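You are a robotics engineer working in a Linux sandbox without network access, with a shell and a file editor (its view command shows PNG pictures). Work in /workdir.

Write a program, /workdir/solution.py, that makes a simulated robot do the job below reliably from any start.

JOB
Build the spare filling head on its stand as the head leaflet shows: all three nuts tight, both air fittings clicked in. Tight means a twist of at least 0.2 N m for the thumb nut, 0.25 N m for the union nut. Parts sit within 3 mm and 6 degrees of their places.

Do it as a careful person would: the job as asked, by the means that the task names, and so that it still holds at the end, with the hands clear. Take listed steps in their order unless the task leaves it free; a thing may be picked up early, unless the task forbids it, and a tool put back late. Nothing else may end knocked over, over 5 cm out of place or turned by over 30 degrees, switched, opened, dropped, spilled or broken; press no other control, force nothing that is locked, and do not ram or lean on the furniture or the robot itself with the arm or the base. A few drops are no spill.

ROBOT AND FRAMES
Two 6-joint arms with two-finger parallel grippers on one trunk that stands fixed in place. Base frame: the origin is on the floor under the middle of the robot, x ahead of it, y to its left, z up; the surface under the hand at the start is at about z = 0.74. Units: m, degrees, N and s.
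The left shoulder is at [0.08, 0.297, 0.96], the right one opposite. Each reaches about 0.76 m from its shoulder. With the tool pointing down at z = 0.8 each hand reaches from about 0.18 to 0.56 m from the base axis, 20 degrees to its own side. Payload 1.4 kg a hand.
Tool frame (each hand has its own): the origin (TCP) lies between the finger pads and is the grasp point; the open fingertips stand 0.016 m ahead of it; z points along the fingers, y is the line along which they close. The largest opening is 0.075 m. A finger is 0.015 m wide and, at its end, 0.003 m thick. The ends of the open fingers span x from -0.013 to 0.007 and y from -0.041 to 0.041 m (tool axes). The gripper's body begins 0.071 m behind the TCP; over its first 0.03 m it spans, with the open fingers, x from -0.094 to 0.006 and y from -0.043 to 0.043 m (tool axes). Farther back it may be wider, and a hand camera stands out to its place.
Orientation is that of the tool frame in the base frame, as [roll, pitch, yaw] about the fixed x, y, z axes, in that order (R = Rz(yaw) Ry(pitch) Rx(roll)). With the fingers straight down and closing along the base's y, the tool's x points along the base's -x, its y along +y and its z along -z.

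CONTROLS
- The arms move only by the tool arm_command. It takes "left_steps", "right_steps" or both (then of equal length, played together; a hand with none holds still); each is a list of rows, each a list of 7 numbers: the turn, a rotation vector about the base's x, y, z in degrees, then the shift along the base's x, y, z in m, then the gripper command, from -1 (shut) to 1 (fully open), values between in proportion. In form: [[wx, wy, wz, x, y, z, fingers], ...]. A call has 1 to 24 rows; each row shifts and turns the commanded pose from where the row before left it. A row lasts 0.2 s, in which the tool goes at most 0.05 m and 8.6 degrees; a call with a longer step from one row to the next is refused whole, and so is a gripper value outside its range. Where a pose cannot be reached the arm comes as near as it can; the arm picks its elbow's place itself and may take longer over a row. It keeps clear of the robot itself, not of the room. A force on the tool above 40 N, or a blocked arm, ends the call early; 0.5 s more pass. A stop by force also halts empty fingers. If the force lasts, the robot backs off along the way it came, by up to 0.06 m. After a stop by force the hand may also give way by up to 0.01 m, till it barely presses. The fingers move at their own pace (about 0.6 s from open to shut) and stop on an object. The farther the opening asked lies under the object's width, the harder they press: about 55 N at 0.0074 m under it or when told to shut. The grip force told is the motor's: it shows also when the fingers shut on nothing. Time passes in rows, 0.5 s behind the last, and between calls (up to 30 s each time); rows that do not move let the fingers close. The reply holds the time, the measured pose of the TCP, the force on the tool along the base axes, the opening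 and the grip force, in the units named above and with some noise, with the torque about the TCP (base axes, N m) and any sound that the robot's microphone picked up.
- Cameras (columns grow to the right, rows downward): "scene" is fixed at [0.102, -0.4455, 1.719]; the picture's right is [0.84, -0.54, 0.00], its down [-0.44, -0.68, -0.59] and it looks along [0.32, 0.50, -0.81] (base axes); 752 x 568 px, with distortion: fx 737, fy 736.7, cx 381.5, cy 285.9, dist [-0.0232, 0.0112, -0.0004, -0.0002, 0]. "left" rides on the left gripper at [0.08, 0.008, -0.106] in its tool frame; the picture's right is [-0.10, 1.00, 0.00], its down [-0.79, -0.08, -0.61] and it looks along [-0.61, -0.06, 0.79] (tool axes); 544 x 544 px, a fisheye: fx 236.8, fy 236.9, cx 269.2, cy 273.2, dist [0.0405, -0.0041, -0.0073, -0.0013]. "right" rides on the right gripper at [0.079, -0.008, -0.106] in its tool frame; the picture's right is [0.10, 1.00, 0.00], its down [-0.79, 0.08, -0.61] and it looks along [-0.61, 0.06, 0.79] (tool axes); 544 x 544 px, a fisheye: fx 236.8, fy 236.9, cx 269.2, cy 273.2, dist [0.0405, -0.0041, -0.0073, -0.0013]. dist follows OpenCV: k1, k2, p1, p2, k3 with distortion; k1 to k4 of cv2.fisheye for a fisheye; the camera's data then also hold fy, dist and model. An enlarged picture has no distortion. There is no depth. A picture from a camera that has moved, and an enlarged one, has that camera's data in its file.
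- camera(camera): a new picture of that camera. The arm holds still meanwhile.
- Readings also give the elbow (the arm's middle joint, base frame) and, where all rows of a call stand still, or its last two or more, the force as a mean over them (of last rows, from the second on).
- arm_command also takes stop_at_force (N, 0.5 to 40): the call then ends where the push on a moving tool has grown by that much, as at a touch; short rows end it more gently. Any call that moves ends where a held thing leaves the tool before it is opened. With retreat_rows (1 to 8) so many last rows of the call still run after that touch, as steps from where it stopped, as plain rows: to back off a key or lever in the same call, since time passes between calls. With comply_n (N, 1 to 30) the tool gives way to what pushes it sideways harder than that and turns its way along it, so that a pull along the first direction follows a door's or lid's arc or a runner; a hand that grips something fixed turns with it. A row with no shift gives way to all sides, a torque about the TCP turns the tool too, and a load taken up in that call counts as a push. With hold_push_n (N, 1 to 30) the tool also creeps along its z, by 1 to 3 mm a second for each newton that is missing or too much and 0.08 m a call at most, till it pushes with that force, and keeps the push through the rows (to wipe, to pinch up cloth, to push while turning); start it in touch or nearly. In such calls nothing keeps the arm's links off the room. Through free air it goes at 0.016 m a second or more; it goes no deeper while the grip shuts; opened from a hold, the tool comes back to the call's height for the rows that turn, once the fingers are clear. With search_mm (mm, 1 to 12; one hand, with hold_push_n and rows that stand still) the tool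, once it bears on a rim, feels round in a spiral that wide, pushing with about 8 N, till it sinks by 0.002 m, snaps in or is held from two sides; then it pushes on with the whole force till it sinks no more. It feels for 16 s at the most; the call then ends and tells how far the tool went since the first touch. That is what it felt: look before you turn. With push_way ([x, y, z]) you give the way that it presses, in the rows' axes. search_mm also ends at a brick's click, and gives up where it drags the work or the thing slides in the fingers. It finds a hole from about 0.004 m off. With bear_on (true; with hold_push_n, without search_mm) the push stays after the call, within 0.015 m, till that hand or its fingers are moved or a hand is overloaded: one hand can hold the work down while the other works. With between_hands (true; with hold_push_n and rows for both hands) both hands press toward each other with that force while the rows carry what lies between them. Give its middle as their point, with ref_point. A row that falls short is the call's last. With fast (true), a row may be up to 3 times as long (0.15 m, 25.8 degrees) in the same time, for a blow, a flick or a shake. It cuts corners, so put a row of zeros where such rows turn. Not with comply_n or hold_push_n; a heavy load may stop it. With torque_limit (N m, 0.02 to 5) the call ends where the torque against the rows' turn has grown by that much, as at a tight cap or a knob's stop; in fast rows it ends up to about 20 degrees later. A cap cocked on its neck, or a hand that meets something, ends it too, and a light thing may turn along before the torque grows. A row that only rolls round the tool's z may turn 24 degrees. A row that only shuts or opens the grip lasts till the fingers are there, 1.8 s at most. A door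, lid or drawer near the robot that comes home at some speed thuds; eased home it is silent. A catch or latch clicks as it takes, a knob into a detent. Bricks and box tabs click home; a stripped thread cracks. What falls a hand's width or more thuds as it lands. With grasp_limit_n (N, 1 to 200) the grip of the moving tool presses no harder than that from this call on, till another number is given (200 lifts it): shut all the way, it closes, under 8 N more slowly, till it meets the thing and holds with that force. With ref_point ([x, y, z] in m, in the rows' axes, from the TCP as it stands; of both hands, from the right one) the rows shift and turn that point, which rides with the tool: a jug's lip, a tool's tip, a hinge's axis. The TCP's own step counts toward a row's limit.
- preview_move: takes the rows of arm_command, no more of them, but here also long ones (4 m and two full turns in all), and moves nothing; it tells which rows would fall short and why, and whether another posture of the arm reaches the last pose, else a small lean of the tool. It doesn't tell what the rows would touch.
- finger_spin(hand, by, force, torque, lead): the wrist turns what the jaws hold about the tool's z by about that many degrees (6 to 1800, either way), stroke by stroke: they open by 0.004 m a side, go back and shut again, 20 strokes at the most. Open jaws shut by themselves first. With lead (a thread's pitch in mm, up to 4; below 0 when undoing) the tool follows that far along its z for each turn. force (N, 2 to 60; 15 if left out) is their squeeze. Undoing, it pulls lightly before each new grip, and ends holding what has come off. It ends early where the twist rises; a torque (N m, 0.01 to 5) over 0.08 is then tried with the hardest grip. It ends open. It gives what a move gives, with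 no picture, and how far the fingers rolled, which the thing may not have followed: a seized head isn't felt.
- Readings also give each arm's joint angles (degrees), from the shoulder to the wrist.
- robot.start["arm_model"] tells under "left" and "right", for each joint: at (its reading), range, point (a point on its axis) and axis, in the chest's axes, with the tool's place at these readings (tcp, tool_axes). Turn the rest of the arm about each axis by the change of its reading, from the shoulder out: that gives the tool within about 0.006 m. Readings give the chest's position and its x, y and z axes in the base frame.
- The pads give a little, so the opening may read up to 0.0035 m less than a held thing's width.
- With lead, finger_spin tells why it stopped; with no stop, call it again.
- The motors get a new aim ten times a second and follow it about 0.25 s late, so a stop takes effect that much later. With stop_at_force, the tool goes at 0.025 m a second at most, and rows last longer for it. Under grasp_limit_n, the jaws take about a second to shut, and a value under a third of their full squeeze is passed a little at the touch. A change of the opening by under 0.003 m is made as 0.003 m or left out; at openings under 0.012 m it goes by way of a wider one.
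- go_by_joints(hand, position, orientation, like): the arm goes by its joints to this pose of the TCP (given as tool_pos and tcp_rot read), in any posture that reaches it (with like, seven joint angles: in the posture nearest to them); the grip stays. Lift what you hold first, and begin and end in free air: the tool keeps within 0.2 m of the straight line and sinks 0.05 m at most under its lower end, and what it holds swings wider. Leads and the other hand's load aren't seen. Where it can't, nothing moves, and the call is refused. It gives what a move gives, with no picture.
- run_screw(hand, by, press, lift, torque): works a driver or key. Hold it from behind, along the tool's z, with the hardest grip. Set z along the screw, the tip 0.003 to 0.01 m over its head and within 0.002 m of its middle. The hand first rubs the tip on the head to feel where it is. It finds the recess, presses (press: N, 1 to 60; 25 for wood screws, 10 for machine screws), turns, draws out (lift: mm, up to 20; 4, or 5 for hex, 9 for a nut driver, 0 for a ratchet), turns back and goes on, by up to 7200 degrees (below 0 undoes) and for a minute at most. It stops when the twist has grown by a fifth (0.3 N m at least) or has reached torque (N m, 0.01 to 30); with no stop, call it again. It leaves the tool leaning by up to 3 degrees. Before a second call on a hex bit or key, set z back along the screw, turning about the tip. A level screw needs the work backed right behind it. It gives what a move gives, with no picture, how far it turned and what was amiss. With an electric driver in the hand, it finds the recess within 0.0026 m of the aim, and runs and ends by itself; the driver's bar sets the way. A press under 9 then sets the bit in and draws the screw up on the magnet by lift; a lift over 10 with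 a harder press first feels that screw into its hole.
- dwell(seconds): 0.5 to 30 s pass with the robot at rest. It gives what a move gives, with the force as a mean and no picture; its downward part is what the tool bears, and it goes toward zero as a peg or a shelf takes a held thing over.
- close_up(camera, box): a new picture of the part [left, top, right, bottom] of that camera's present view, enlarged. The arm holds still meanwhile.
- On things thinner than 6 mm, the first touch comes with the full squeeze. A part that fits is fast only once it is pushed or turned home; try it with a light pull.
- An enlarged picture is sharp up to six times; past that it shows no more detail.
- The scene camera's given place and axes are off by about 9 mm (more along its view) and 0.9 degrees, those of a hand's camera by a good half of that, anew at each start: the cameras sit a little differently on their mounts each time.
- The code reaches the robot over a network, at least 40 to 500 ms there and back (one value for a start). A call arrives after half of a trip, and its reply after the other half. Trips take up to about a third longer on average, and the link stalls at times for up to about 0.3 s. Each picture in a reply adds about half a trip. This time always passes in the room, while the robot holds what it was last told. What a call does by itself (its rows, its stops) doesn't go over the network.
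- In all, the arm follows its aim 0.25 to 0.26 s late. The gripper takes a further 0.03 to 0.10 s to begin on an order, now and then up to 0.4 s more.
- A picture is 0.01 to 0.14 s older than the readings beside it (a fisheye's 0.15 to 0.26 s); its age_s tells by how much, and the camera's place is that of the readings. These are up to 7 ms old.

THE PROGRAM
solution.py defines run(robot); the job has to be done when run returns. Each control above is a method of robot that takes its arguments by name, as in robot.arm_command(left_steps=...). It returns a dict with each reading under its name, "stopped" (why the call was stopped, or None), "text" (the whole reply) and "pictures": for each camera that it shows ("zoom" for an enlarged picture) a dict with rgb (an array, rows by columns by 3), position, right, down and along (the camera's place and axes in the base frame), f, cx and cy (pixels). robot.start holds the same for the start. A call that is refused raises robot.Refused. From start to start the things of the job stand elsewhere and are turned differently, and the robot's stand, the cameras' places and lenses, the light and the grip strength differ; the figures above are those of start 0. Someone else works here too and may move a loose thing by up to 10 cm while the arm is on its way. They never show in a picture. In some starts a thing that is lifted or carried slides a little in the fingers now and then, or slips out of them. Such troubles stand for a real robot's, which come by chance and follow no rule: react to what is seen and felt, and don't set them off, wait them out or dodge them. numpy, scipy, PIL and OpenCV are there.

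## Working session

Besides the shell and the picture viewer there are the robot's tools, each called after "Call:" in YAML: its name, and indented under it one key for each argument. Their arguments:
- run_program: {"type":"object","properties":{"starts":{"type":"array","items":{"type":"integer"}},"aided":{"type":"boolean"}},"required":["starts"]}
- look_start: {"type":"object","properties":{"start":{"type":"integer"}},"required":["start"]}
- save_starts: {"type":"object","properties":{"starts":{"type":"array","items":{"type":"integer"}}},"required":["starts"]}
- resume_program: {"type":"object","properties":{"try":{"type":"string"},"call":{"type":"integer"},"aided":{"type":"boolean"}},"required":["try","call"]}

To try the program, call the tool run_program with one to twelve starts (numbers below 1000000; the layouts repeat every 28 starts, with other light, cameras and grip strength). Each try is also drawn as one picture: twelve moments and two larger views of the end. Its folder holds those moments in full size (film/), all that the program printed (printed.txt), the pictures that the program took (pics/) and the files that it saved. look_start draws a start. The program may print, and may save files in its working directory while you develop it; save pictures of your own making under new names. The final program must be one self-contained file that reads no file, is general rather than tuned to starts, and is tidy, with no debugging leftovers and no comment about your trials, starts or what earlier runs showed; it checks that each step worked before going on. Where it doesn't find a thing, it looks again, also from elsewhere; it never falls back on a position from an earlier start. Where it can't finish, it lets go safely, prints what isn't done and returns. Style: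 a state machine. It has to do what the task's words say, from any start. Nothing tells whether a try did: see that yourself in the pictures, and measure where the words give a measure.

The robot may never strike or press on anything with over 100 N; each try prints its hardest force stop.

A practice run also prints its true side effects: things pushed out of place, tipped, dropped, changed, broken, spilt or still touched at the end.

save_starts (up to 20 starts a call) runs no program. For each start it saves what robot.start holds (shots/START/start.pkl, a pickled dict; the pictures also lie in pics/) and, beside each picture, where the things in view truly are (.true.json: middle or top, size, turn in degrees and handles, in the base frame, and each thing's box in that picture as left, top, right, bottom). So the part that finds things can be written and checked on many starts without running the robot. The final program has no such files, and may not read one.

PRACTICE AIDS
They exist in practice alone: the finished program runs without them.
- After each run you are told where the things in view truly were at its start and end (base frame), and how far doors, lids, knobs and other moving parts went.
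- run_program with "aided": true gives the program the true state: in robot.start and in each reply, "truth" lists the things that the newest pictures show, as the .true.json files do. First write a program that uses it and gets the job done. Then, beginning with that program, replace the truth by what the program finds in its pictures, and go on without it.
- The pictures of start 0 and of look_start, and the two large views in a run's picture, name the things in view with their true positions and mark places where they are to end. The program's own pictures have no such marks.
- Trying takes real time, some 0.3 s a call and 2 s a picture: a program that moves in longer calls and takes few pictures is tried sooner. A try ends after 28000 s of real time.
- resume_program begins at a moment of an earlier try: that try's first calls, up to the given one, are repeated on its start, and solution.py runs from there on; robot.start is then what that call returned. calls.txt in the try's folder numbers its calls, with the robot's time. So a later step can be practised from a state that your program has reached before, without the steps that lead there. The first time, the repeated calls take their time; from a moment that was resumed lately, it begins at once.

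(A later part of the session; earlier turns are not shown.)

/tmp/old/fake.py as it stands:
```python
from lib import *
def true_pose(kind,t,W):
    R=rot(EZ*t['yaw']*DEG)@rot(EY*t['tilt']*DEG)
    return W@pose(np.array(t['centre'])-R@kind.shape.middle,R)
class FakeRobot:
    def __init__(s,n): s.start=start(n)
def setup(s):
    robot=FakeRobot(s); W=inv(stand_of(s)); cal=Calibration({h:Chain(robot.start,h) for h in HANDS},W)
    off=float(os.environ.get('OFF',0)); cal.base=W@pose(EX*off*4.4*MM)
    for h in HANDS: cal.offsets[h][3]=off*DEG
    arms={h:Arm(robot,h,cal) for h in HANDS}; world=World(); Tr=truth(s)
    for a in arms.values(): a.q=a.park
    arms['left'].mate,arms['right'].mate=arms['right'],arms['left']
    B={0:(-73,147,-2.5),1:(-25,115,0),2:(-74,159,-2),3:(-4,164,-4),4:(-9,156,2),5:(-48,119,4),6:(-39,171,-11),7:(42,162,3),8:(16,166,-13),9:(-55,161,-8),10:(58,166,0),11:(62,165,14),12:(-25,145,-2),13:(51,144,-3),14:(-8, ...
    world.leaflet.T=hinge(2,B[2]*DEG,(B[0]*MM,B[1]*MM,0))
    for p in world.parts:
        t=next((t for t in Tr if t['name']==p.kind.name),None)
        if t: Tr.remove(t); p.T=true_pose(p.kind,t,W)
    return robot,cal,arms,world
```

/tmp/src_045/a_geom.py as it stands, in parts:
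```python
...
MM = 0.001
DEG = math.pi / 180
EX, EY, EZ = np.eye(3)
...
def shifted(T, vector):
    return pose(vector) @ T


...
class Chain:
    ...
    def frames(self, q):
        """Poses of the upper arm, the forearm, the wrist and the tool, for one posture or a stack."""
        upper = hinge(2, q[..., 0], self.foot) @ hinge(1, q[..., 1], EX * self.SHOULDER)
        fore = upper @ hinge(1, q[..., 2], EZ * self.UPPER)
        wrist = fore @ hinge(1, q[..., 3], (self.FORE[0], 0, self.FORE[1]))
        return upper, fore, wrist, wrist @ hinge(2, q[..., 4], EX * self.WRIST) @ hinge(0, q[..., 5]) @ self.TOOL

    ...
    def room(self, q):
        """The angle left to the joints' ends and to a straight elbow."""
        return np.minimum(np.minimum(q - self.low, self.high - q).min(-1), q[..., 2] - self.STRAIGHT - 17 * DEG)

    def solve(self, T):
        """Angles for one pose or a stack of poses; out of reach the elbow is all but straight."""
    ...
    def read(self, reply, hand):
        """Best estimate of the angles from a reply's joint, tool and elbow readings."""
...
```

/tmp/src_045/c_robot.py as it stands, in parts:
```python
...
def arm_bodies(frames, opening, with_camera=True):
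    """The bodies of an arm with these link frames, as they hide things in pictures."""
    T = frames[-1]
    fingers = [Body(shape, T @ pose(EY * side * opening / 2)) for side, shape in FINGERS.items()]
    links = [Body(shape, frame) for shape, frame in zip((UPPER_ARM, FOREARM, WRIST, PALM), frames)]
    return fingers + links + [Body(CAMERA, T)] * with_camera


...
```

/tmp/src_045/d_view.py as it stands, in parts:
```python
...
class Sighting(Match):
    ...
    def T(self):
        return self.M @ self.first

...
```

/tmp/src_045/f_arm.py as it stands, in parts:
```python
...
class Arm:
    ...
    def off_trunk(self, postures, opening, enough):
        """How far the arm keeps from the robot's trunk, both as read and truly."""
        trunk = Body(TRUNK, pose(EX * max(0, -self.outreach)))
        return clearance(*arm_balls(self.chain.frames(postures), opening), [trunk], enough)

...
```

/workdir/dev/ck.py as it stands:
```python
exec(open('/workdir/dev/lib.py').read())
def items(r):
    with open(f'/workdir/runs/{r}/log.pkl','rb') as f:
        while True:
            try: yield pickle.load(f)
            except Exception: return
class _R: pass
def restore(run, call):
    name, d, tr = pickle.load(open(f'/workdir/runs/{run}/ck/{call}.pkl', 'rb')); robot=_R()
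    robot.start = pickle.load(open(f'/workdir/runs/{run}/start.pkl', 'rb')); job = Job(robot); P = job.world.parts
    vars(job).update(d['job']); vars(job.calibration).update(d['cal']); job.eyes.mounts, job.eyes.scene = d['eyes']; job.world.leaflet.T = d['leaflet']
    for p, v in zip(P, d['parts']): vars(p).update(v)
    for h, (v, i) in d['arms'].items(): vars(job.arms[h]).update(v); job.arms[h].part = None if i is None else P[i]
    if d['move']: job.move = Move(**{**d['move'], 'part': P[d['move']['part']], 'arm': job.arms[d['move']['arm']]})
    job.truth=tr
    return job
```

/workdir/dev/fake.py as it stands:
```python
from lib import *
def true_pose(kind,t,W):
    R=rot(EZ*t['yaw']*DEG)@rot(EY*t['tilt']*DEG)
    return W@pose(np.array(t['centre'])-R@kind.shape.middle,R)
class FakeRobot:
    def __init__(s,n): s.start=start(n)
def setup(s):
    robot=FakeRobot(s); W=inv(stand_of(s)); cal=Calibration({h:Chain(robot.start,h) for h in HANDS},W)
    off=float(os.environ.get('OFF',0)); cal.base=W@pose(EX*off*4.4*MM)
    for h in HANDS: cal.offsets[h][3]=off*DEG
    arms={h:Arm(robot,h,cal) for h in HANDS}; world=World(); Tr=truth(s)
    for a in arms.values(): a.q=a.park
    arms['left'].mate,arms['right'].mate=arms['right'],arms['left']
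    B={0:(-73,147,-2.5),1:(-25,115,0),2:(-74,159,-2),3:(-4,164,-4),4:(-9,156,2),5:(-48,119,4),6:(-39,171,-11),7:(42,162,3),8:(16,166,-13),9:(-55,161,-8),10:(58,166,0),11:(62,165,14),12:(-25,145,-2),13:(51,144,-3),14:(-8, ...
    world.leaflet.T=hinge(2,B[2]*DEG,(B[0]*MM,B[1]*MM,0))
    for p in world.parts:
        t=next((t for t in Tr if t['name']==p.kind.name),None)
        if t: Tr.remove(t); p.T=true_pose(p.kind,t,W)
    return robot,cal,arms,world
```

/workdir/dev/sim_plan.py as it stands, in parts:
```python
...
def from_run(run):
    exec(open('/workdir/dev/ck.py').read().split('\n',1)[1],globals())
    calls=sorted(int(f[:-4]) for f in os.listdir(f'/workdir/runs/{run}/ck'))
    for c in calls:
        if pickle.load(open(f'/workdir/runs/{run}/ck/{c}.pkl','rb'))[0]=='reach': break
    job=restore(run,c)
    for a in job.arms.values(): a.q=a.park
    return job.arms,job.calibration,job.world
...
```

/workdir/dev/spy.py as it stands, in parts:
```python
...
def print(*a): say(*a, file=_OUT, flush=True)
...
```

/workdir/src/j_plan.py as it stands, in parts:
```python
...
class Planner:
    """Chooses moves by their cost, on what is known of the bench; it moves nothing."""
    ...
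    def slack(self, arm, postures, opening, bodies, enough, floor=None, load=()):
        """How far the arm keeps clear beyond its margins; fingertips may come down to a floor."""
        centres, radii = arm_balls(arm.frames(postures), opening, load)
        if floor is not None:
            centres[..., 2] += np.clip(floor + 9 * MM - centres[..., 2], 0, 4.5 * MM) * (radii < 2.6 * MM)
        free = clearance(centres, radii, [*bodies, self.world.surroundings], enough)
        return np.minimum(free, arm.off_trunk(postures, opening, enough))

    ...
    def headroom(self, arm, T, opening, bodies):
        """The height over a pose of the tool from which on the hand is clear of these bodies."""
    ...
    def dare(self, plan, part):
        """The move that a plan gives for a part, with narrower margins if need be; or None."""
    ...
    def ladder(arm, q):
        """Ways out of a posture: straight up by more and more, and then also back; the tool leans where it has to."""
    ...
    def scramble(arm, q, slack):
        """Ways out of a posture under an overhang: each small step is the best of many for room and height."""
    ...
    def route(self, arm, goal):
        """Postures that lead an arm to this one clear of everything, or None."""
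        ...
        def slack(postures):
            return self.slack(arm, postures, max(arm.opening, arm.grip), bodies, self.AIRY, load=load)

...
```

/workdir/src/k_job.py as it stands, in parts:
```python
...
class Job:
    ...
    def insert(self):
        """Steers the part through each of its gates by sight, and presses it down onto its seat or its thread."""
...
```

```bash
cd /workdir; cat > /tmp/t17.py <<'E'
import sys; sys.argv=['x']; sys.path.insert(0,'/workdir/dev')
exec(open('/workdir/dev/sim_plan.py').read().split("if __name__")[0])
arms,cal,world=from_run('032_start45')
for p in world.parts[:15]: p.T=p.drawn; p.seated=p.done=True
P=Planner(arms,cal,world)
for p in world.parts[15:]:
    print(p.kind.name,p.middle/MM,p.T[:3,2])
    m=P.dare(P.advance,p); a=m.arm; a.opening=a.grip=m.opening; T=p.T@m.grip
    h=P.headroom(a,T,m.opening,world.bodies(p)); q=a.solve(shifted(T,EZ*h)); print(a.hand,h,q/DEG,m.cost,P.route(a,q) is not None)
    bodies=world.bodies()+arm_bodies(a.mate.frames(),a.mate.opening); sl=lambda ps:P.slack(a,ps,m.opening,bodies,P.AIRY)
    print(sl(q[None])/MM, world.leaflet.T[:3,3])
    for w in P.ladder(a,q)[-1:]+list(P.scramble(a,q,sl))[-1:]:
        w=np.array(w); print('  ',np.array([sl(np.linspace(x,y,8)).min()/MM for x,y in itertools.pairwise(w)]).round(), (a.frames(w)[-1][:,:3,3]/MM).round().tolist(), a.room(w)/DEG)
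E
python /tmp/t17.py
```

```text
black air fitting [-286.35  131.61    6.96] [-0.93 -0.37 -0.02]
left 0.028 [   5.44   66.91  -38.13   58.58  -18.2  -103.5 ] 3.572317509676936 False
[18.] [-0.01  0.16  0.  ]
   [18. 18. 18. 18. 18. 18. 18. -9.] [[-297.0, 127.0, 46.0], [-297.0, 127.0, 71.0], [-297.0, 127.0, 101.0], [-297.0, 127.0, 141.0], [-297.0, 127.0, 185.0], [-297.0, 126.0, 235.0], [-297.0, 125.0, 290.0], [-298.0, 123.0, 344.0], [-313.0, -120.0, 345.0]] [12.14 12.14 12.14  8.33  6.34 10.24  7.66 11.98  6.72]
   [18. 18. 18. 18. 18. 18. 18. 18. 18.] [[-297.0, 127.0, 46.0], [-280.0, 143.0, 71.0], [-260.0, 152.0, 89.0], [-265.0, 162.0, 101.0], [-285.0, 176.0, 115.0], [-275.0, 183.0, 137.0], [-259.0, 189.0, 162.0], [-263.0, 197.0, 183.0], [-254.0, 195.0, 204.0], [-243.0, 206.0, 226.0]] [12.14 10.64 12.51 12.18 13.64 13.31 12.63 11.73 12.35 11.74]
blue air fitting [15.23 10.95 15.96] [ 0.76  0.65 -0.02]Traceback (most recent call last):
  File "/tmp/t17.py", line 8, in <module>
    m=P.dare(P.advance,p); a=m.arm; a.opening=a.grip=m.opening; T=p.T@m.grip
                             ^^^^^
AttributeError: 'NoneType' object has no attribute 'arm'
```

```bash
cd /workdir; grep -n "SURROUNDINGS" -A5 src/c_models.py | head -12; cat >> /tmp/t17.py <<'E'
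E
sed -i 's/for p in world.parts\[15:\]:/for p in world.parts[15:16]:/' /tmp/t17.py; cat >> /tmp/t17.py <<'E'
    print('park',a.park/DEG,a.q/DEG, sl(a.q[None]))
    for w in P.ladder(a,a.q):
        w=np.array(w); print('  out',np.array([sl(np.linspace(x,y,8)).min()/MM for x,y in itertools.pairwise(w)]).round())
    for w in P.ladder(a,q):
        ps=np.linspace(a.q,w[-1],15); print('  con',(sl(ps)/MM).round(),(a.off_trunk(ps,m.opening,.1).min()/MM).round(), w[-1]/DEG)
E
python /tmp/t17.py | tail -26
```

```text
43:SURROUNDINGS = Shape(Hull(box((-428, 1300), (-269.5, 430), (-300, -0.2)), NOTHING),
44-                     Hull(box((-1400, -470), (-38, 450), (-700, 1300)), NOTHING),
45-                     Hull(box((560, 1000), (-200, 420), (0, 120)), NOTHING),
46-                     Hull(box((-1400, 1400), (428, 500), (-700, 1300)), NOTHING))
47-
48-BUFFER = Shape(ring(4.5, 11, 12, BLACK))
black air fitting [-286.35  131.61    6.96] [-0.93 -0.37 -0.02]
left 0.028 [   5.44   66.91  -38.13   58.58  -18.2  -103.5 ] 3.572317509676936 False
[18.] [-0.01  0.16  0.  ]
   [18. 18. 18. 18. 18. 18. 18. -9.] [[-297.0, 127.0, 46.0], [-297.0, 127.0, 71.0], [-297.0, 127.0, 101.0], [-297.0, 127.0, 141.0], [-297.0, 127.0, 185.0], [-297.0, 126.0, 235.0], [-297.0, 125.0, 290.0], [-298.0, 123.0, 344.0], [-313.0, -120.0, 345.0]] [12.14 12.14 12.14  8.33  6.34 10.24  7.66 11.98  6.72]
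   [18. 18. 18. 18. 18. 18. 18. 18. 18.] [[-297.0, 127.0, 46.0], [-280.0, 143.0, 71.0], [-260.0, 152.0, 89.0], [-265.0, 162.0, 101.0], [-285.0, 176.0, 115.0], [-275.0, 183.0, 137.0], [-259.0, 189.0, 162.0], [-263.0, 197.0, 183.0], [-254.0, 195.0, 204.0], [-243.0, 206.0, 226.0]] [12.14 10.64 12.51 12.18 13.64 13.31 12.63 11.73 12.35 11.74]
park [ 88. -40.  35.  75.   0.   0.] [ 88. -40.  35.  75.   0.   0.] [0.02]
  out []
  out [18.]
  out [18. 18.]
  out [18. 18.]
  out [18. 18. 18.]
  con [  18.   18.   18.   18.   18.   18.   18.   18.   -4.  -58. -109. -130.  -85.  -33.   18.] 65.0 [   5.44   66.91  -38.13   58.58  -18.2  -103.5 ]
  con [  18.   18.   18.   18.   18.   18.   18.   18.   -0.  -54. -105. -128.  -84.  -33.   18.] 65.0 [   5.44   64.82  -39.84   62.38  -18.2  -103.5 ]
  con [18. 18. 18. 18. 18. 18. 18. 18. 18. 18. 18. 18. 18. 10. -1.] 26.0 [ 14.6   19.29  42.53  29.46 -18.79 -93.72]
  con [  18.   18.   18.   18.   18.   18.   18.   18.    4.  -50. -101. -126.  -83.  -33.   18.] 65.0 [   5.44   63.02  -43.24   67.58  -18.2  -103.5 ]
  con [18. 18. 18. 18. 18. 18. 18. 18. 18. 18. 18. 18. 18. 12. -1.] 35.0 [ 14.6   14.07  40.29  36.94 -18.79 -93.72]
  con [  18.   18.   18.   18.   18.   18.   18.   18.    7.  -47.  -98. -125.  -82.  -32.   18.] 65.0 [   5.44   62.28  -50.9    76.    -18.2  -103.5 ]
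  con [18. 18. 18. 18. 18. 18. 18. 18. 18. 18. 18. 18. 18. 15. -1.] 41.0 [ 14.6    8.44  36.05  46.85 -18.79 -93.72]
  con [  18.   18.   18.   18.   18.   18.   18.   18.   16.  -37.  -87. -121.  -80.  -32.   18.] 65.0 [   5.6    58.32  -52.9    79.02  -18.75 -103.4 ]
  con [18. 18. 18. 18. 18. 18. 18. 18. 18. 18. 18. 18. 18. 17. -1.] 58.0 [ 14.6    3.96  29.69  57.71 -18.79 -93.72]
  con [  18.   18.   18.   18.   18.   18.   18.   18.   18.  -20.  -69. -115.  -76.  -30.   18.] 65.0 [   5.91   51.01  -49.     76.55  -19.89 -103.3 ]
  con [18. 18. 18. 18. 18. 18. 18. 18. 18. 18. 18. 18. 18. 18. -1.] 65.0 [ 14.6    1.23  20.79  69.35 -18.79 -93.72]
  con [ 18.  18.  18.  18.  18.  18.  18.  18.  18. -13. -54. -99. -73. -29.  18.] 65.0 [   6.23   46.61  -51.58   77.6   -21.07 -103.33]
  con [18. 18. 18. 18. 18. 18. 18. 18. 18. 18. 18. 18. 18. 18. -1.] 65.0 [ 14.6    0.78   8.71  81.88 -18.79 -93.72]
  con [ 18.  18.  18.  18.  18.  18.  18.  18.  18. -11. -37. -77. -68. -27.  18.] 65.0 [   6.71   39.19  -47.2    71.64  -22.86 -103.66]
  con [18. 18. 18. 18. 18. 18. 18. 18. 18. 18. 18. 18. 18. 18. 18.] 65.0 [ 16.92  -6.69   6.27  81.28 -23.27 -91.8 ]
```

```bash
cd /workdir; ls; wc -l src/*.py; ls runs | tail -30; cat dev/mk.sh; cat dev/over.sh; cat dev/f.sh
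```

```text
dev
pics
runs
shots
solution.py
src
start0
   204 src/a_geom.py
   302 src/b_shapes.py
    77 src/c_models.py
    76 src/c_robot.py
   323 src/d_view.py
    92 src/e_calib.py
   236 src/f_arm.py
   215 src/g_parts.py
   110 src/h_sight.py
   241 src/i_find.py
   363 src/j_plan.py
   534 src/k_job.py
  2773 total
038_start47
039_start40
040_start40
041_start40
042_start40
043_start40
044_start20
044_start21
044_start22
044_start23
044_start24
044_start25
044_start26
044_start27
045_start50
045_start52
045_start56
045_start57
045_start58
045_start59
045_start60
045_start73
046_start61
046_start62
046_start63
046_start64
046_start65
046_start66
046_start67
046_start87
#!/bin/bash
# usage: mk.sh [extra files]; RES=runs/NNN_startS/ck/N.pkl
cd /workdir; cat src/*.py dev/spy.py dev/spy_job.py "$@" > solution.py; echo "RESUME='/workdir/$RES'" >> solution.py; python -c "compile(open('solution.py').read(),'s','exec')"
python dev/lint.py
#!/bin/bash
# usage: over.sh NNN
for d in /workdir/runs/$1_start*; do echo "== $(basename $d)"; awk '/^[A-Z_]+ call /{c=$3} /^[A-Z_]+:|!!|Trace|Error/{sub(/; the commanded pose.*/,""); print c, $0}' $d/dev.txt | cut -c1-${W:-130}; done
f () 
{ 
    awk -v a=$2 -v b=$3 '/^[A-Z_]+ call /{c=$3} c>=a && c<=b' runs/$1/dev.txt | grep -v "^ *reg\|^CHOOSE call\|^CHECK call" | sed -E 's/ [lrs][^ ]* 0\.[0-9]+\/[0-9]+ [0-9.]+mm [0-9.]+°(\|[lrs][^ ]* 0\.[0-9]+\/[0-9]+ [0-9.]+mm [0-9.]+°)*//' | cut -c1-${4:-230}
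}
```

```bash
cd /workdir; cat src/j_plan.py
```

```text
# --------------------------------------------------------------------------
# Planning: grips, places to set a part down, and ways through the air
# --------------------------------------------------------------------------

HOVER = 28 * MM


@dataclasses.dataclass
class Move:
    """One carry of a part.

    grip is the tool's pose on the part; place and goal are the poses of tool and part at the end, origin is the
    part's at the start. final: it ends in the seat. tight: there is little room round the grip. levels: it only
    sets a cocked ring straight. lifted: the part has left the place where it was taken. hover: the height over
    the grip at which the hand is clear.
    """
    cost: float
    part: Part
    arm: Arm
    width: float
    opening: float
    grip: np.ndarray
    place: np.ndarray
    goal: np.ndarray
    final: bool
    tight: bool = False
    levels: bool = False
    lifted: bool = False
    hover: float = HOVER
    origin: np.ndarray = None
    setbacks: int = 0


class Planner:
    """Chooses moves by their cost, on what is known of the bench; it moves nothing."""
    MARGINS = np.array([9, 5.5, 3]) * MM
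    SKEWS = np.array([0, -22, 22, -44, 44, -67, 67, 90]) * DEG
    ROOMY, AIRY = 8 * MM, 18 * MM

    def __init__(self, arms, calibration, world):
        self.arms, self.calibration, self.world = arms, calibration, world
        self.daring, self.failures = 0, []

    def slack(self, arm, postures, opening, bodies, enough, floor=None, load=()):
        """How far the arm keeps clear beyond its margins; fingertips may come down to a floor."""
        centres, radii = arm_balls(arm.frames(postures), opening, load)
        if floor is not None:
            centres[..., 2] += np.clip(floor + 9 * MM - centres[..., 2], 0, 4.5 * MM) * (radii < 2.6 * MM)
        free = clearance(centres, radii, [*bodies, self.world.surroundings], enough)
        return np.minimum(free, arm.off_trunk(postures, opening, enough))

    def entry(self, part):
        """The height over its seat at which a part is well clear of what it goes into."""
        lifts = np.arange(0, 140, 2) * MM
        points = apply(part.drawn, part.kind.points) + lifts[:, None, None] * EZ
        far = clearance(points, np.zeros(points.shape[1]), self.world.before(part), 20 * MM)
        return lifts[far < 11 * MM].max()

    def headroom(self, arm, T, opening, bodies):
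        """The height over a pose of the tool from which on the hand is clear of these bodies."""
        lifts = HOVER + np.arange(0, 100, 12) * MM
        postures = arm.solve(np.array([shifted(T, EZ * lift) for lift in lifts]))
        centres, radii = arm_balls(arm.frames(postures), opening)
        close = clearance(centres, radii, bodies, self.ROOMY) < 5 * MM
        reachable = np.minimum.accumulate(arm.room(postures)) > 4 * DEG
        return lifts[1:][close[:-1] & reachable[1:]].max(initial=HOVER)

    def effort(self, arm, tools, lifts):
        """How awkward these tool poses are for an arm, and its postures there at each lift."""
        postures = arm.solve(np.stack([shifted(tools, EZ * lift) for lift in lifts], -3))
        room = arm.room(postures).min(-1)
        cost = 2 * np.maximum(0, 1 - room / (22 * DEG)) ** 2 + postures[..., 0, 4:] ** 2 @ [0.5, 0.25]
        return np.where(room > (2 if self.daring else 4.5) * DEG, cost + self.distrust(arm, tools), np.inf), postures

    def distrust(self, arm, tools):
        """A cost for tool poses like those with which an arm has lately failed."""
        return sum(2 * np.exp(3 * (np.einsum("...ij,ij", tools[..., :3, :3], T[:3, :3]) - 3))
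                   * (np.linalg.norm((tools - T)[..., :2, 3], axis=-1) < 60 * MM)
                   for who, T in self.failures if who is arm)

    def tools(self, part, T, skews):
        """For each grip of a part at pose T: the tool's poses, and how far each is askew to a lying part."""
        grips = part.kind.grips[0][:, None]
        if part.kind.folds or abs(T[2, 2]) > 0.9:
            return T @ part.kind.turns @ grips, np.zeros(len(part.kind.turns))
        tools = T @ hinge(2, bearing(T[2, :2]) + np.array([0, math.pi])) @ grips
        tools, skews = np.repeat(tools @ pose(PAD), len(skews), 1), np.tile(skews, 2)
        tools[..., :3, :3] = hinge(2, skews)[:, :3, :3] @ tools[..., :3, :3]
        return tools @ pose(-PAD), abs(skews)

    def holds(self, arm, part, T, lift, bodies=None, seat=False, wanted=True):
        """For each grip of a part at pose T: the least cost, the tool's pose, the opening and if room is tight."""
        grips, widths, costs = part.kind.grips
        tools, skews = self.tools(part, T, self.SKEWS if T is part.T else [0])
        cost, postures = self.effort(arm, tools, np.linspace(0, 1, 3) ** 1.5 * lift)
        cost[(abs(tools[..., 2, 1]) > 0.2) | (tools[..., 2, 2] > 0.2) | ~np.reshape(wanted, (-1, 1))] = np.inf
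        cost += ((np.arccos(np.clip(-tools[..., 2, 2], -1, 1)) - 20 * DEG) / ((40 if seat else 60) * DEG)) ** 2
        cost += costs[:, None] + skews / (11 * DEG)
        lengths = np.ptp(part.shape.corners[:, 2]) + 2 * abs((grips @ pose(PAD))[:, 2, 3:] - part.shape.middle[2])
        spans = np.minimum((widths[:, None] + 16 * MM * np.sin(skews)) / np.cos(skews),
                           widths[:, None] * np.cos(skews) + lengths.round(2) * np.sin(skews))
        cost[spans > OPEN - 6 * MM] = np.inf
        openings, tight = np.zeros(cost.shape), np.zeros(cost.shape, bool)
        fitted = seat or (T is part.T and part.entered)
        floor = np.inf if fitted else part.floor(T)
        for span in np.unique(spans[np.isfinite(cost)]) if bodies is not None else ():
            chosen, tried = np.nonzero(np.isfinite(cost) & (spans == span)), np.minimum(span + 2 * self.MARGINS, OPEN)
            shut = [] if fitted else [max(span - 12 * MM, 0)]
            slack = np.array([self.slack(arm, postures[chosen].reshape(-1, 6), opening, bodies, self.ROOMY, floor)
                              .reshape(-1, 3).min(1) for opening in (*tried, *shut)])
            slack = np.minimum.accumulate(slack[::-1])[::-1][:len(tried)]
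            crowding = 2 * (1 - slack / self.ROOMY) ** 2 + [[0.3 * fitted], [0.3 * (not fitted)], [2]]
            crowding -= np.minimum(slack, 0) / MM
            crowding[slack < -(2 + self.daring) * MM * (T is part.T)] = np.inf
            cost[chosen] += crowding.min(0)
            openings[chosen], tight[chosen] = tried[crowding.argmin(0)], crowding.min(0) > 1.8
        best = np.arange(len(cost)), cost.argmin(1)
        return cost[best], tools[best], openings[best], tight[best]

    def seat_holds(self, arm, part, bodies):
        T = shifted(part.drawn, EZ * part.kind.drop)
        return self.holds(arm, part, T, self.entry(part) - part.kind.drop, bodies, seat=True)

    @functools.lru_cache(maxsize=40)
    def later_holds(self, arm, part):
        return self.seat_holds(arm, part, self.world.before(part))

    @staticmethod
    def move(part, arm, pick, place, goal, final):
        best = (pick[0] + place[0]).argmin()
        return Move(pick[0][best] + place[0][best], part, arm, part.kind.grips[1][best], pick[2][best],
                    inv(part.T) @ pick[1][best], place[1][best], goal, final, pick[3][best])

    def direct(self, part, bodies):
        """The best move that takes a part straight to its seat; its cost may be infinite."""
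        moves = []
        for arm in self.arms.values():
            pick = self.holds(arm, part, part.T, HOVER, bodies)
            moves.append(self.move(part, arm, pick, self.seat_holds(arm, part, bodies), part.seat, True))
        return min(moves, key=lambda move: move.cost)

    def onward(self, part, T, bodies=None):
        """The cost of taking a part from pose T to its seat when its turn has come, or else of standing it up."""
        costs, standing_up = [], np.where((part.kind.grips[0][:, 2, 2] < -0.55) & (T[2, 2] < 0.9), 9, np.inf)
        for arm in self.arms.values():
            seat = np.minimum(self.later_holds(arm, part)[0], standing_up)
            costs.append((self.holds(arm, part, T, HOVER, bodies, wanted=np.isfinite(seat))[0] + seat).min())
        return min(costs)

    def spots(self, part):
        """Free places on the table, each with a cost for how cramped it is."""
        cells = self.world.grid(15 * MM).reshape(-1, 3)
        columns = cells[:, None] + np.array([4, 20, 60])[:, None] * EZ * MM
        things = [body for body in self.world.bodies(part) if body is not self.world.table]
        free = np.minimum(clearance(columns, np.zeros(3), things, 0.2), (cells[:, :2] - self.world.AREA[0]).min(1))
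        free -= np.sort(part.shape.high - part.shape.low)[1] / 2
        shoulders = np.array([apply(self.calibration.base, arm.chain.foot) for arm in self.arms.values()])
        away = np.linalg.norm((cells[:, None] - shoulders)[..., :2], axis=-1)
        cost = 2 * np.maximum(0, 1 - free / (45 * MM)) ** 2
        rank = np.where(free > 12 * MM, cost + (away.min(1) / 0.1 - 3.6) ** 2 + away.max(1) / 0.3, np.inf)
        found = []
        while len(found) < 10 and np.isfinite(rank.min()):
            found.append((cells[rank.argmin()], cost[rank.argmin()]))
            rank[np.linalg.norm(cells - found[-1][0], axis=1) < 60 * MM] = np.inf
        return found

    def stage(self, part, keep_clear=None):
        """The best move that sets a part down where it can be taken to its seat from, or None."""
        bodies = self.world.bodies(part)
        picks = {arm: self.holds(arm, part, part.T, HOVER, bodies) for arm in self.arms.values()}
        picks = {arm: pick for arm, pick in picks.items() if np.isfinite(pick[0]).any()}
        things = [body for body in bodies if body is not self.world.table]
        lying = part.T[2, 2] < 0.9
        rests = [rest for rest in part.kind.rests if rest[2, 2] > 0.9 or (lying and abs(rest[2, 2]) < 0.13)]
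        options = []
        for (spot, cramped), rest in itertools.product(self.spots(part) if picks else (), rests):
            period = 360 if rest[2, 2] < 0.9 else 360 // (part.kind.folds or 360)
            for turn in range(0, period, 30):
                T = hinge(2, turn * DEG, spot) @ rest
                points = apply(T, part.kind.points)
                if clearance(points[None], np.zeros(len(points)), things, 20 * MM)[0] < 10 * MM:
                    continue
                if keep_clear is not None and norm(spot - keep_clear) < 0.15:
                    continue
                onward = self.onward(part, T)
                for arm, pick in picks.items() if np.isfinite(onward) else ():
                    hope = cramped + onward + (pick[0] + self.holds(arm, part, T, HOVER)[0]).min()
                    options.append((hope, cramped, arm, T))
        moves, later = [], self.world.before(part) + [p for p in self.world.loose() if p is not part]
        for hope, cramped, arm, T in sorted(options, key=lambda option: option[0])[:40]:
            if not np.isfinite(hope) or len(moves) == 5:
                break
            place = self.holds(arm, part, T, HOVER, bodies, wanted=np.isfinite(picks[arm][0]))
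            move = self.move(part, arm, picks[arm], place, T, False)
            if np.isfinite(move.cost):
                move.cost += cramped + self.onward(part, T, later)
            if np.isfinite(move.cost):
                moves.append(move)
        return min(moves, key=lambda move: move.cost, default=None)

    def aside(self, move):
        """Changes a move so that it sets the part down in a free place, lying as it does now."""
        arm, part = move.arm, move.part
        spots, cramped = zip(*self.spots(part))
        under = np.append(part.middle[:2], part.floor(part.T))
        motions = np.concatenate([hinge(2, np.arange(0, 360, 30) * DEG, spot) for spot in spots]) @ pose(-under)
        cost, postures = self.effort(arm, motions @ arm.T, (0, HOVER))
        slack = self.slack(arm, postures[:, 0], move.opening, self.world.bodies(part), self.ROOMY, 0)
        best = motions[(cost + np.repeat(cramped, 12) + 9 * (1 - slack / self.ROOMY) ** 2).argmin()]
        move.goal, move.place, move.final = best @ part.T, best @ arm.T, False

    def unblock(self, part):
        """A move that takes away the nearest loose part that hems this one in, or None."""
        near = sorted((p for p in self.world.loose() if p is not part), key=lambda p: norm(p.middle - part.middle))
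        for hope in (self.direct, self.any_hold):
            gone = [part]
            for neighbour in near if np.isinf(hope(part, self.world.bodies(part)).cost) else ():
                if np.isinf(hope(part, self.world.bodies(*gone, neighbour)).cost):
                    gone.append(neighbour)
                elif move := self.stage(neighbour, keep_clear=part.middle):
                    return move
        return None

    def any_hold(self, part, bodies):
        picks = [(arm, self.holds(arm, part, part.T, HOVER, bodies)) for arm in self.arms.values()]
        return min((self.move(part, arm, pick, pick, part.T, False) for arm, pick in picks), key=lambda move: move.cost)

    def in_the_way(self, part):
        """Tells if a loose part has to be moved before the head is built up over it or in front of it."""
        points = abs(apply(part.T, part.kind.points))
        if ((points[:, 0] < 134 * MM) & (points[:, 1] < 42 * MM)).any():
            return True
        if abs(part.middle[0]) > 0.3 or part.middle[1] < -0.15:
            return False
        now, later = (self.any_hold(part, self.world.before(when)).cost for when in (self.world.due(), part))
        return later >= now + 1.5

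    def dare(self, plan, part):
        """The move that a plan gives for a part, with narrower margins if need be; or None."""
        for self.daring in (0, 1.5, 3):
            move = plan(part)
            if move:
                break
        self.daring = 0
        return move

    def advance(self, part):
        """The next move toward seating a part, or None."""
        direct = self.direct(part, self.world.bodies(part))
        staged = self.stage(part) if direct.cost > 6 else None
        if staged and staged.cost < direct.cost + 1 - 2 * part.handled:
            return staged
        return direct if np.isfinite(direct.cost) else self.unblock(part)

    def sweep(self, part):
        """The best stroke round a nut, as a move with a grip for each 10 degrees."""
        angles, options = np.arange(720, 0, -10) * DEG, []
        for arm, (grip, width, _) in itertools.product(self.arms.values(), zip(*part.kind.grips)):
            if grip[0, 2] > -0.1 and grip[2, 2] < -0.49:
                tools, opening = hinge(2, angles) @ grip, min(width + 22 * MM, OPEN)
                postures = arm.solve(part.drawn @ tools)
                friction = abs(np.gradient(postures, 10 * DEG, axis=0)) @ (Arm.STIFFNESS * Arm.DRAG[0])
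                free = (arm.room(postures) > 9 * DEG) & (abs(postures[:, 4]) < 65 * DEG) & (friction < 3.5)
                free &= arm.room(arm.solve(shifted(part.drawn, EZ * HOVER) @ tools)) > 3 * DEG
                free &= self.slack(arm, postures, opening, self.world.bodies(part), self.ROOMY, part.kind.seat) > 0
                for run in ndimage.find_objects(ndimage.label(free)[0]):
                    spare = max(0, len(tools[run]) - 17) // 2
                    run = slice(run[0].start + spare, run[0].stop - spare)
                    if len(tools[run]) > 5:
                        cost = 5 * friction[run].mean() - len(tools[run]) + 2 * self.distrust(arm, tools[run][0])
                        options.append(Move(cost, part, arm, width, opening, tools[run], None, part.seat, True))
        if not options:
            raise Trouble(f"no room to turn the {part.kind.name}")
        return min(options, key=lambda move: move.cost)

    def straddle(self, part):
        """The best move that takes a cocked ring by its outside and turns it level, or None."""
        ring, moves = part.kind.hoop, []
        grips, (width, *_), _ = ring.grips
        grips, opening = (ring.turns @ grips[grips[:, 2, 2] < -0.45, None]).reshape(-1, 4, 4), width + 14 * MM
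        picks, places = part.T @ grips, shifted(ring.nearest(part.seat, part.T), EZ * ring.drop) @ grips
        for arm in self.arms.values():
            cost = 20 * picks[:, 2, 1] ** 2 + 4 * (1 + places[:, 2, 2])
            for tools in (picks, places):
                effort, postures = self.effort(arm, tools, (0, HOVER))
                slack = self.slack(arm, postures[:, 0], opening, self.world.bodies(part), MM)
                cost += effort - np.minimum(slack, 0) / MM
            grip, place = grips[cost.argmin()], places[cost.argmin()]
            if cost.min() < 15:
                moves.append(Move(cost.min(), part, arm, width, opening, grip, place, part.seat, True, levels=True))
        return min(moves, key=lambda move: move.cost, default=None)

    @staticmethod
    def ladder(arm, q):
        """Ways out of a posture: straight up by more and more, and then also back; the tool leans where it has to."""
        T = arm.frames(q)[-1]
        back = (arm.foot - T[:3, 3]) * [1, 1, 0]
        leans, aheads = np.array(list(itertools.product(np.arange(-30, 60, 3) * DEG, (0, 15 * MM)))).T
        tools = np.array([shifted(turned(T, np.cross(EZ, unit(back)) * lean, apply(T, PAD)), EY * ahead)
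                          for lean, ahead in zip(leans, aheads)])

        def rung(shift):
            postures = arm.solve(shifted(tools, shift))
            ease = np.minimum(arm.room(postures) / (4 * DEG), arm.off_trunk(postures, OPEN, 10 * MM) / (10 * MM))
            best = postures[(ease - abs(leans) * 0.2 / shift[2] - aheads / 0.05).argmax()]
            return np.clip(best, arm.chain.low + 4 * DEG, arm.chain.high - 4 * DEG)

        ways, up = [[q]], [q]
        for lift in np.array([25, 55, 95, 140, 190, 245, 300]) * MM:
            if T[2, 3] + lift < 0.36:
                up = up + [rung(EZ * lift)]
                ways += [up, up + [rung(EZ * lift + back * max(0, 1 - 0.3 / norm(back)))]]
        return ways

    @staticmethod
    def scramble(arm, q, slack):
        """Ways out of a posture under an overhang: each small step is the best of many for room and height."""
        way = [q]
        while len(way) < 30 and arm.frames(way[-1])[-1][2, 3] < 0.22:
            steps = RANDOM.normal(size=(80, 6)) * RANDOM.uniform(0.04, 0.2, (80, 1)) * Arm.STRIDE
            tries = way[-1] + steps
            free = np.minimum(slack(tries), slack(tries - steps / 2) + MM)
            merit = arm.frames(tries)[-1][:, 2, 3] + 3 * free + 20 * np.minimum(free - 4 * MM, 0)
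            way = way + [tries[(merit + np.minimum(arm.room(tries) - 4 * DEG, 0)).argmax()]]
            yield way

    def route(self, arm, goal):
        """Postures that lead an arm to this one clear of everything, or None."""
        mate = arm.mate
        bodies = self.world.bodies(arm.part) + arm_bodies(mate.frames(), mate.opening)
        load = [np.insert(apply(arm.hold, arm.part.kind.points), 3, 0, axis=1)] if arm.part else []

        def slack(postures):
            return self.slack(arm, postures, max(arm.opening, arm.grip), bodies, self.AIRY, load=load)

        @functools.cache
        def narrowest(a, b):
            count = 2 + int(max(abs(np.subtract(a, b)) * [3, 3, 2, 1.5, 1, 1]) / (6 * DEG))
            return slack(np.linspace(a, b, count)).min()

        def length(way):
            return (abs(np.diff(way, axis=0)) / Arm.STRIDE).max(1).sum()

        def climbing(ways):
            for way in (list(map(tuple, way)) for way in ways):
                least = min(narrowest(way[0], way[0]) - 1.5 * MM, 3 * MM)
                if all(narrowest(a, b) >= least for a, b in itertools.pairwise(way)):
                    yield way

        def exits(q):
            ways = list(climbing(self.ladder(arm, q)))
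            if arm.frames(np.array(ways[-1][-1]))[-1][2, 3] < 0.15:
                ways += climbing(self.scramble(arm, q, slack))
            return ways

        ways = sorted(itertools.product(exits(arm.q), exits(goal)), key=lambda pair: length(pair[0] + pair[1][::-1]))
        for wanted in (self.AIRY, self.AIRY / 2, 2 * MM):
            for out, home in ways:
                if narrowest(out[-1], home[-1]) >= wanted:
                    return list(np.array(out[1:] + home[::-1]))
        return None
```

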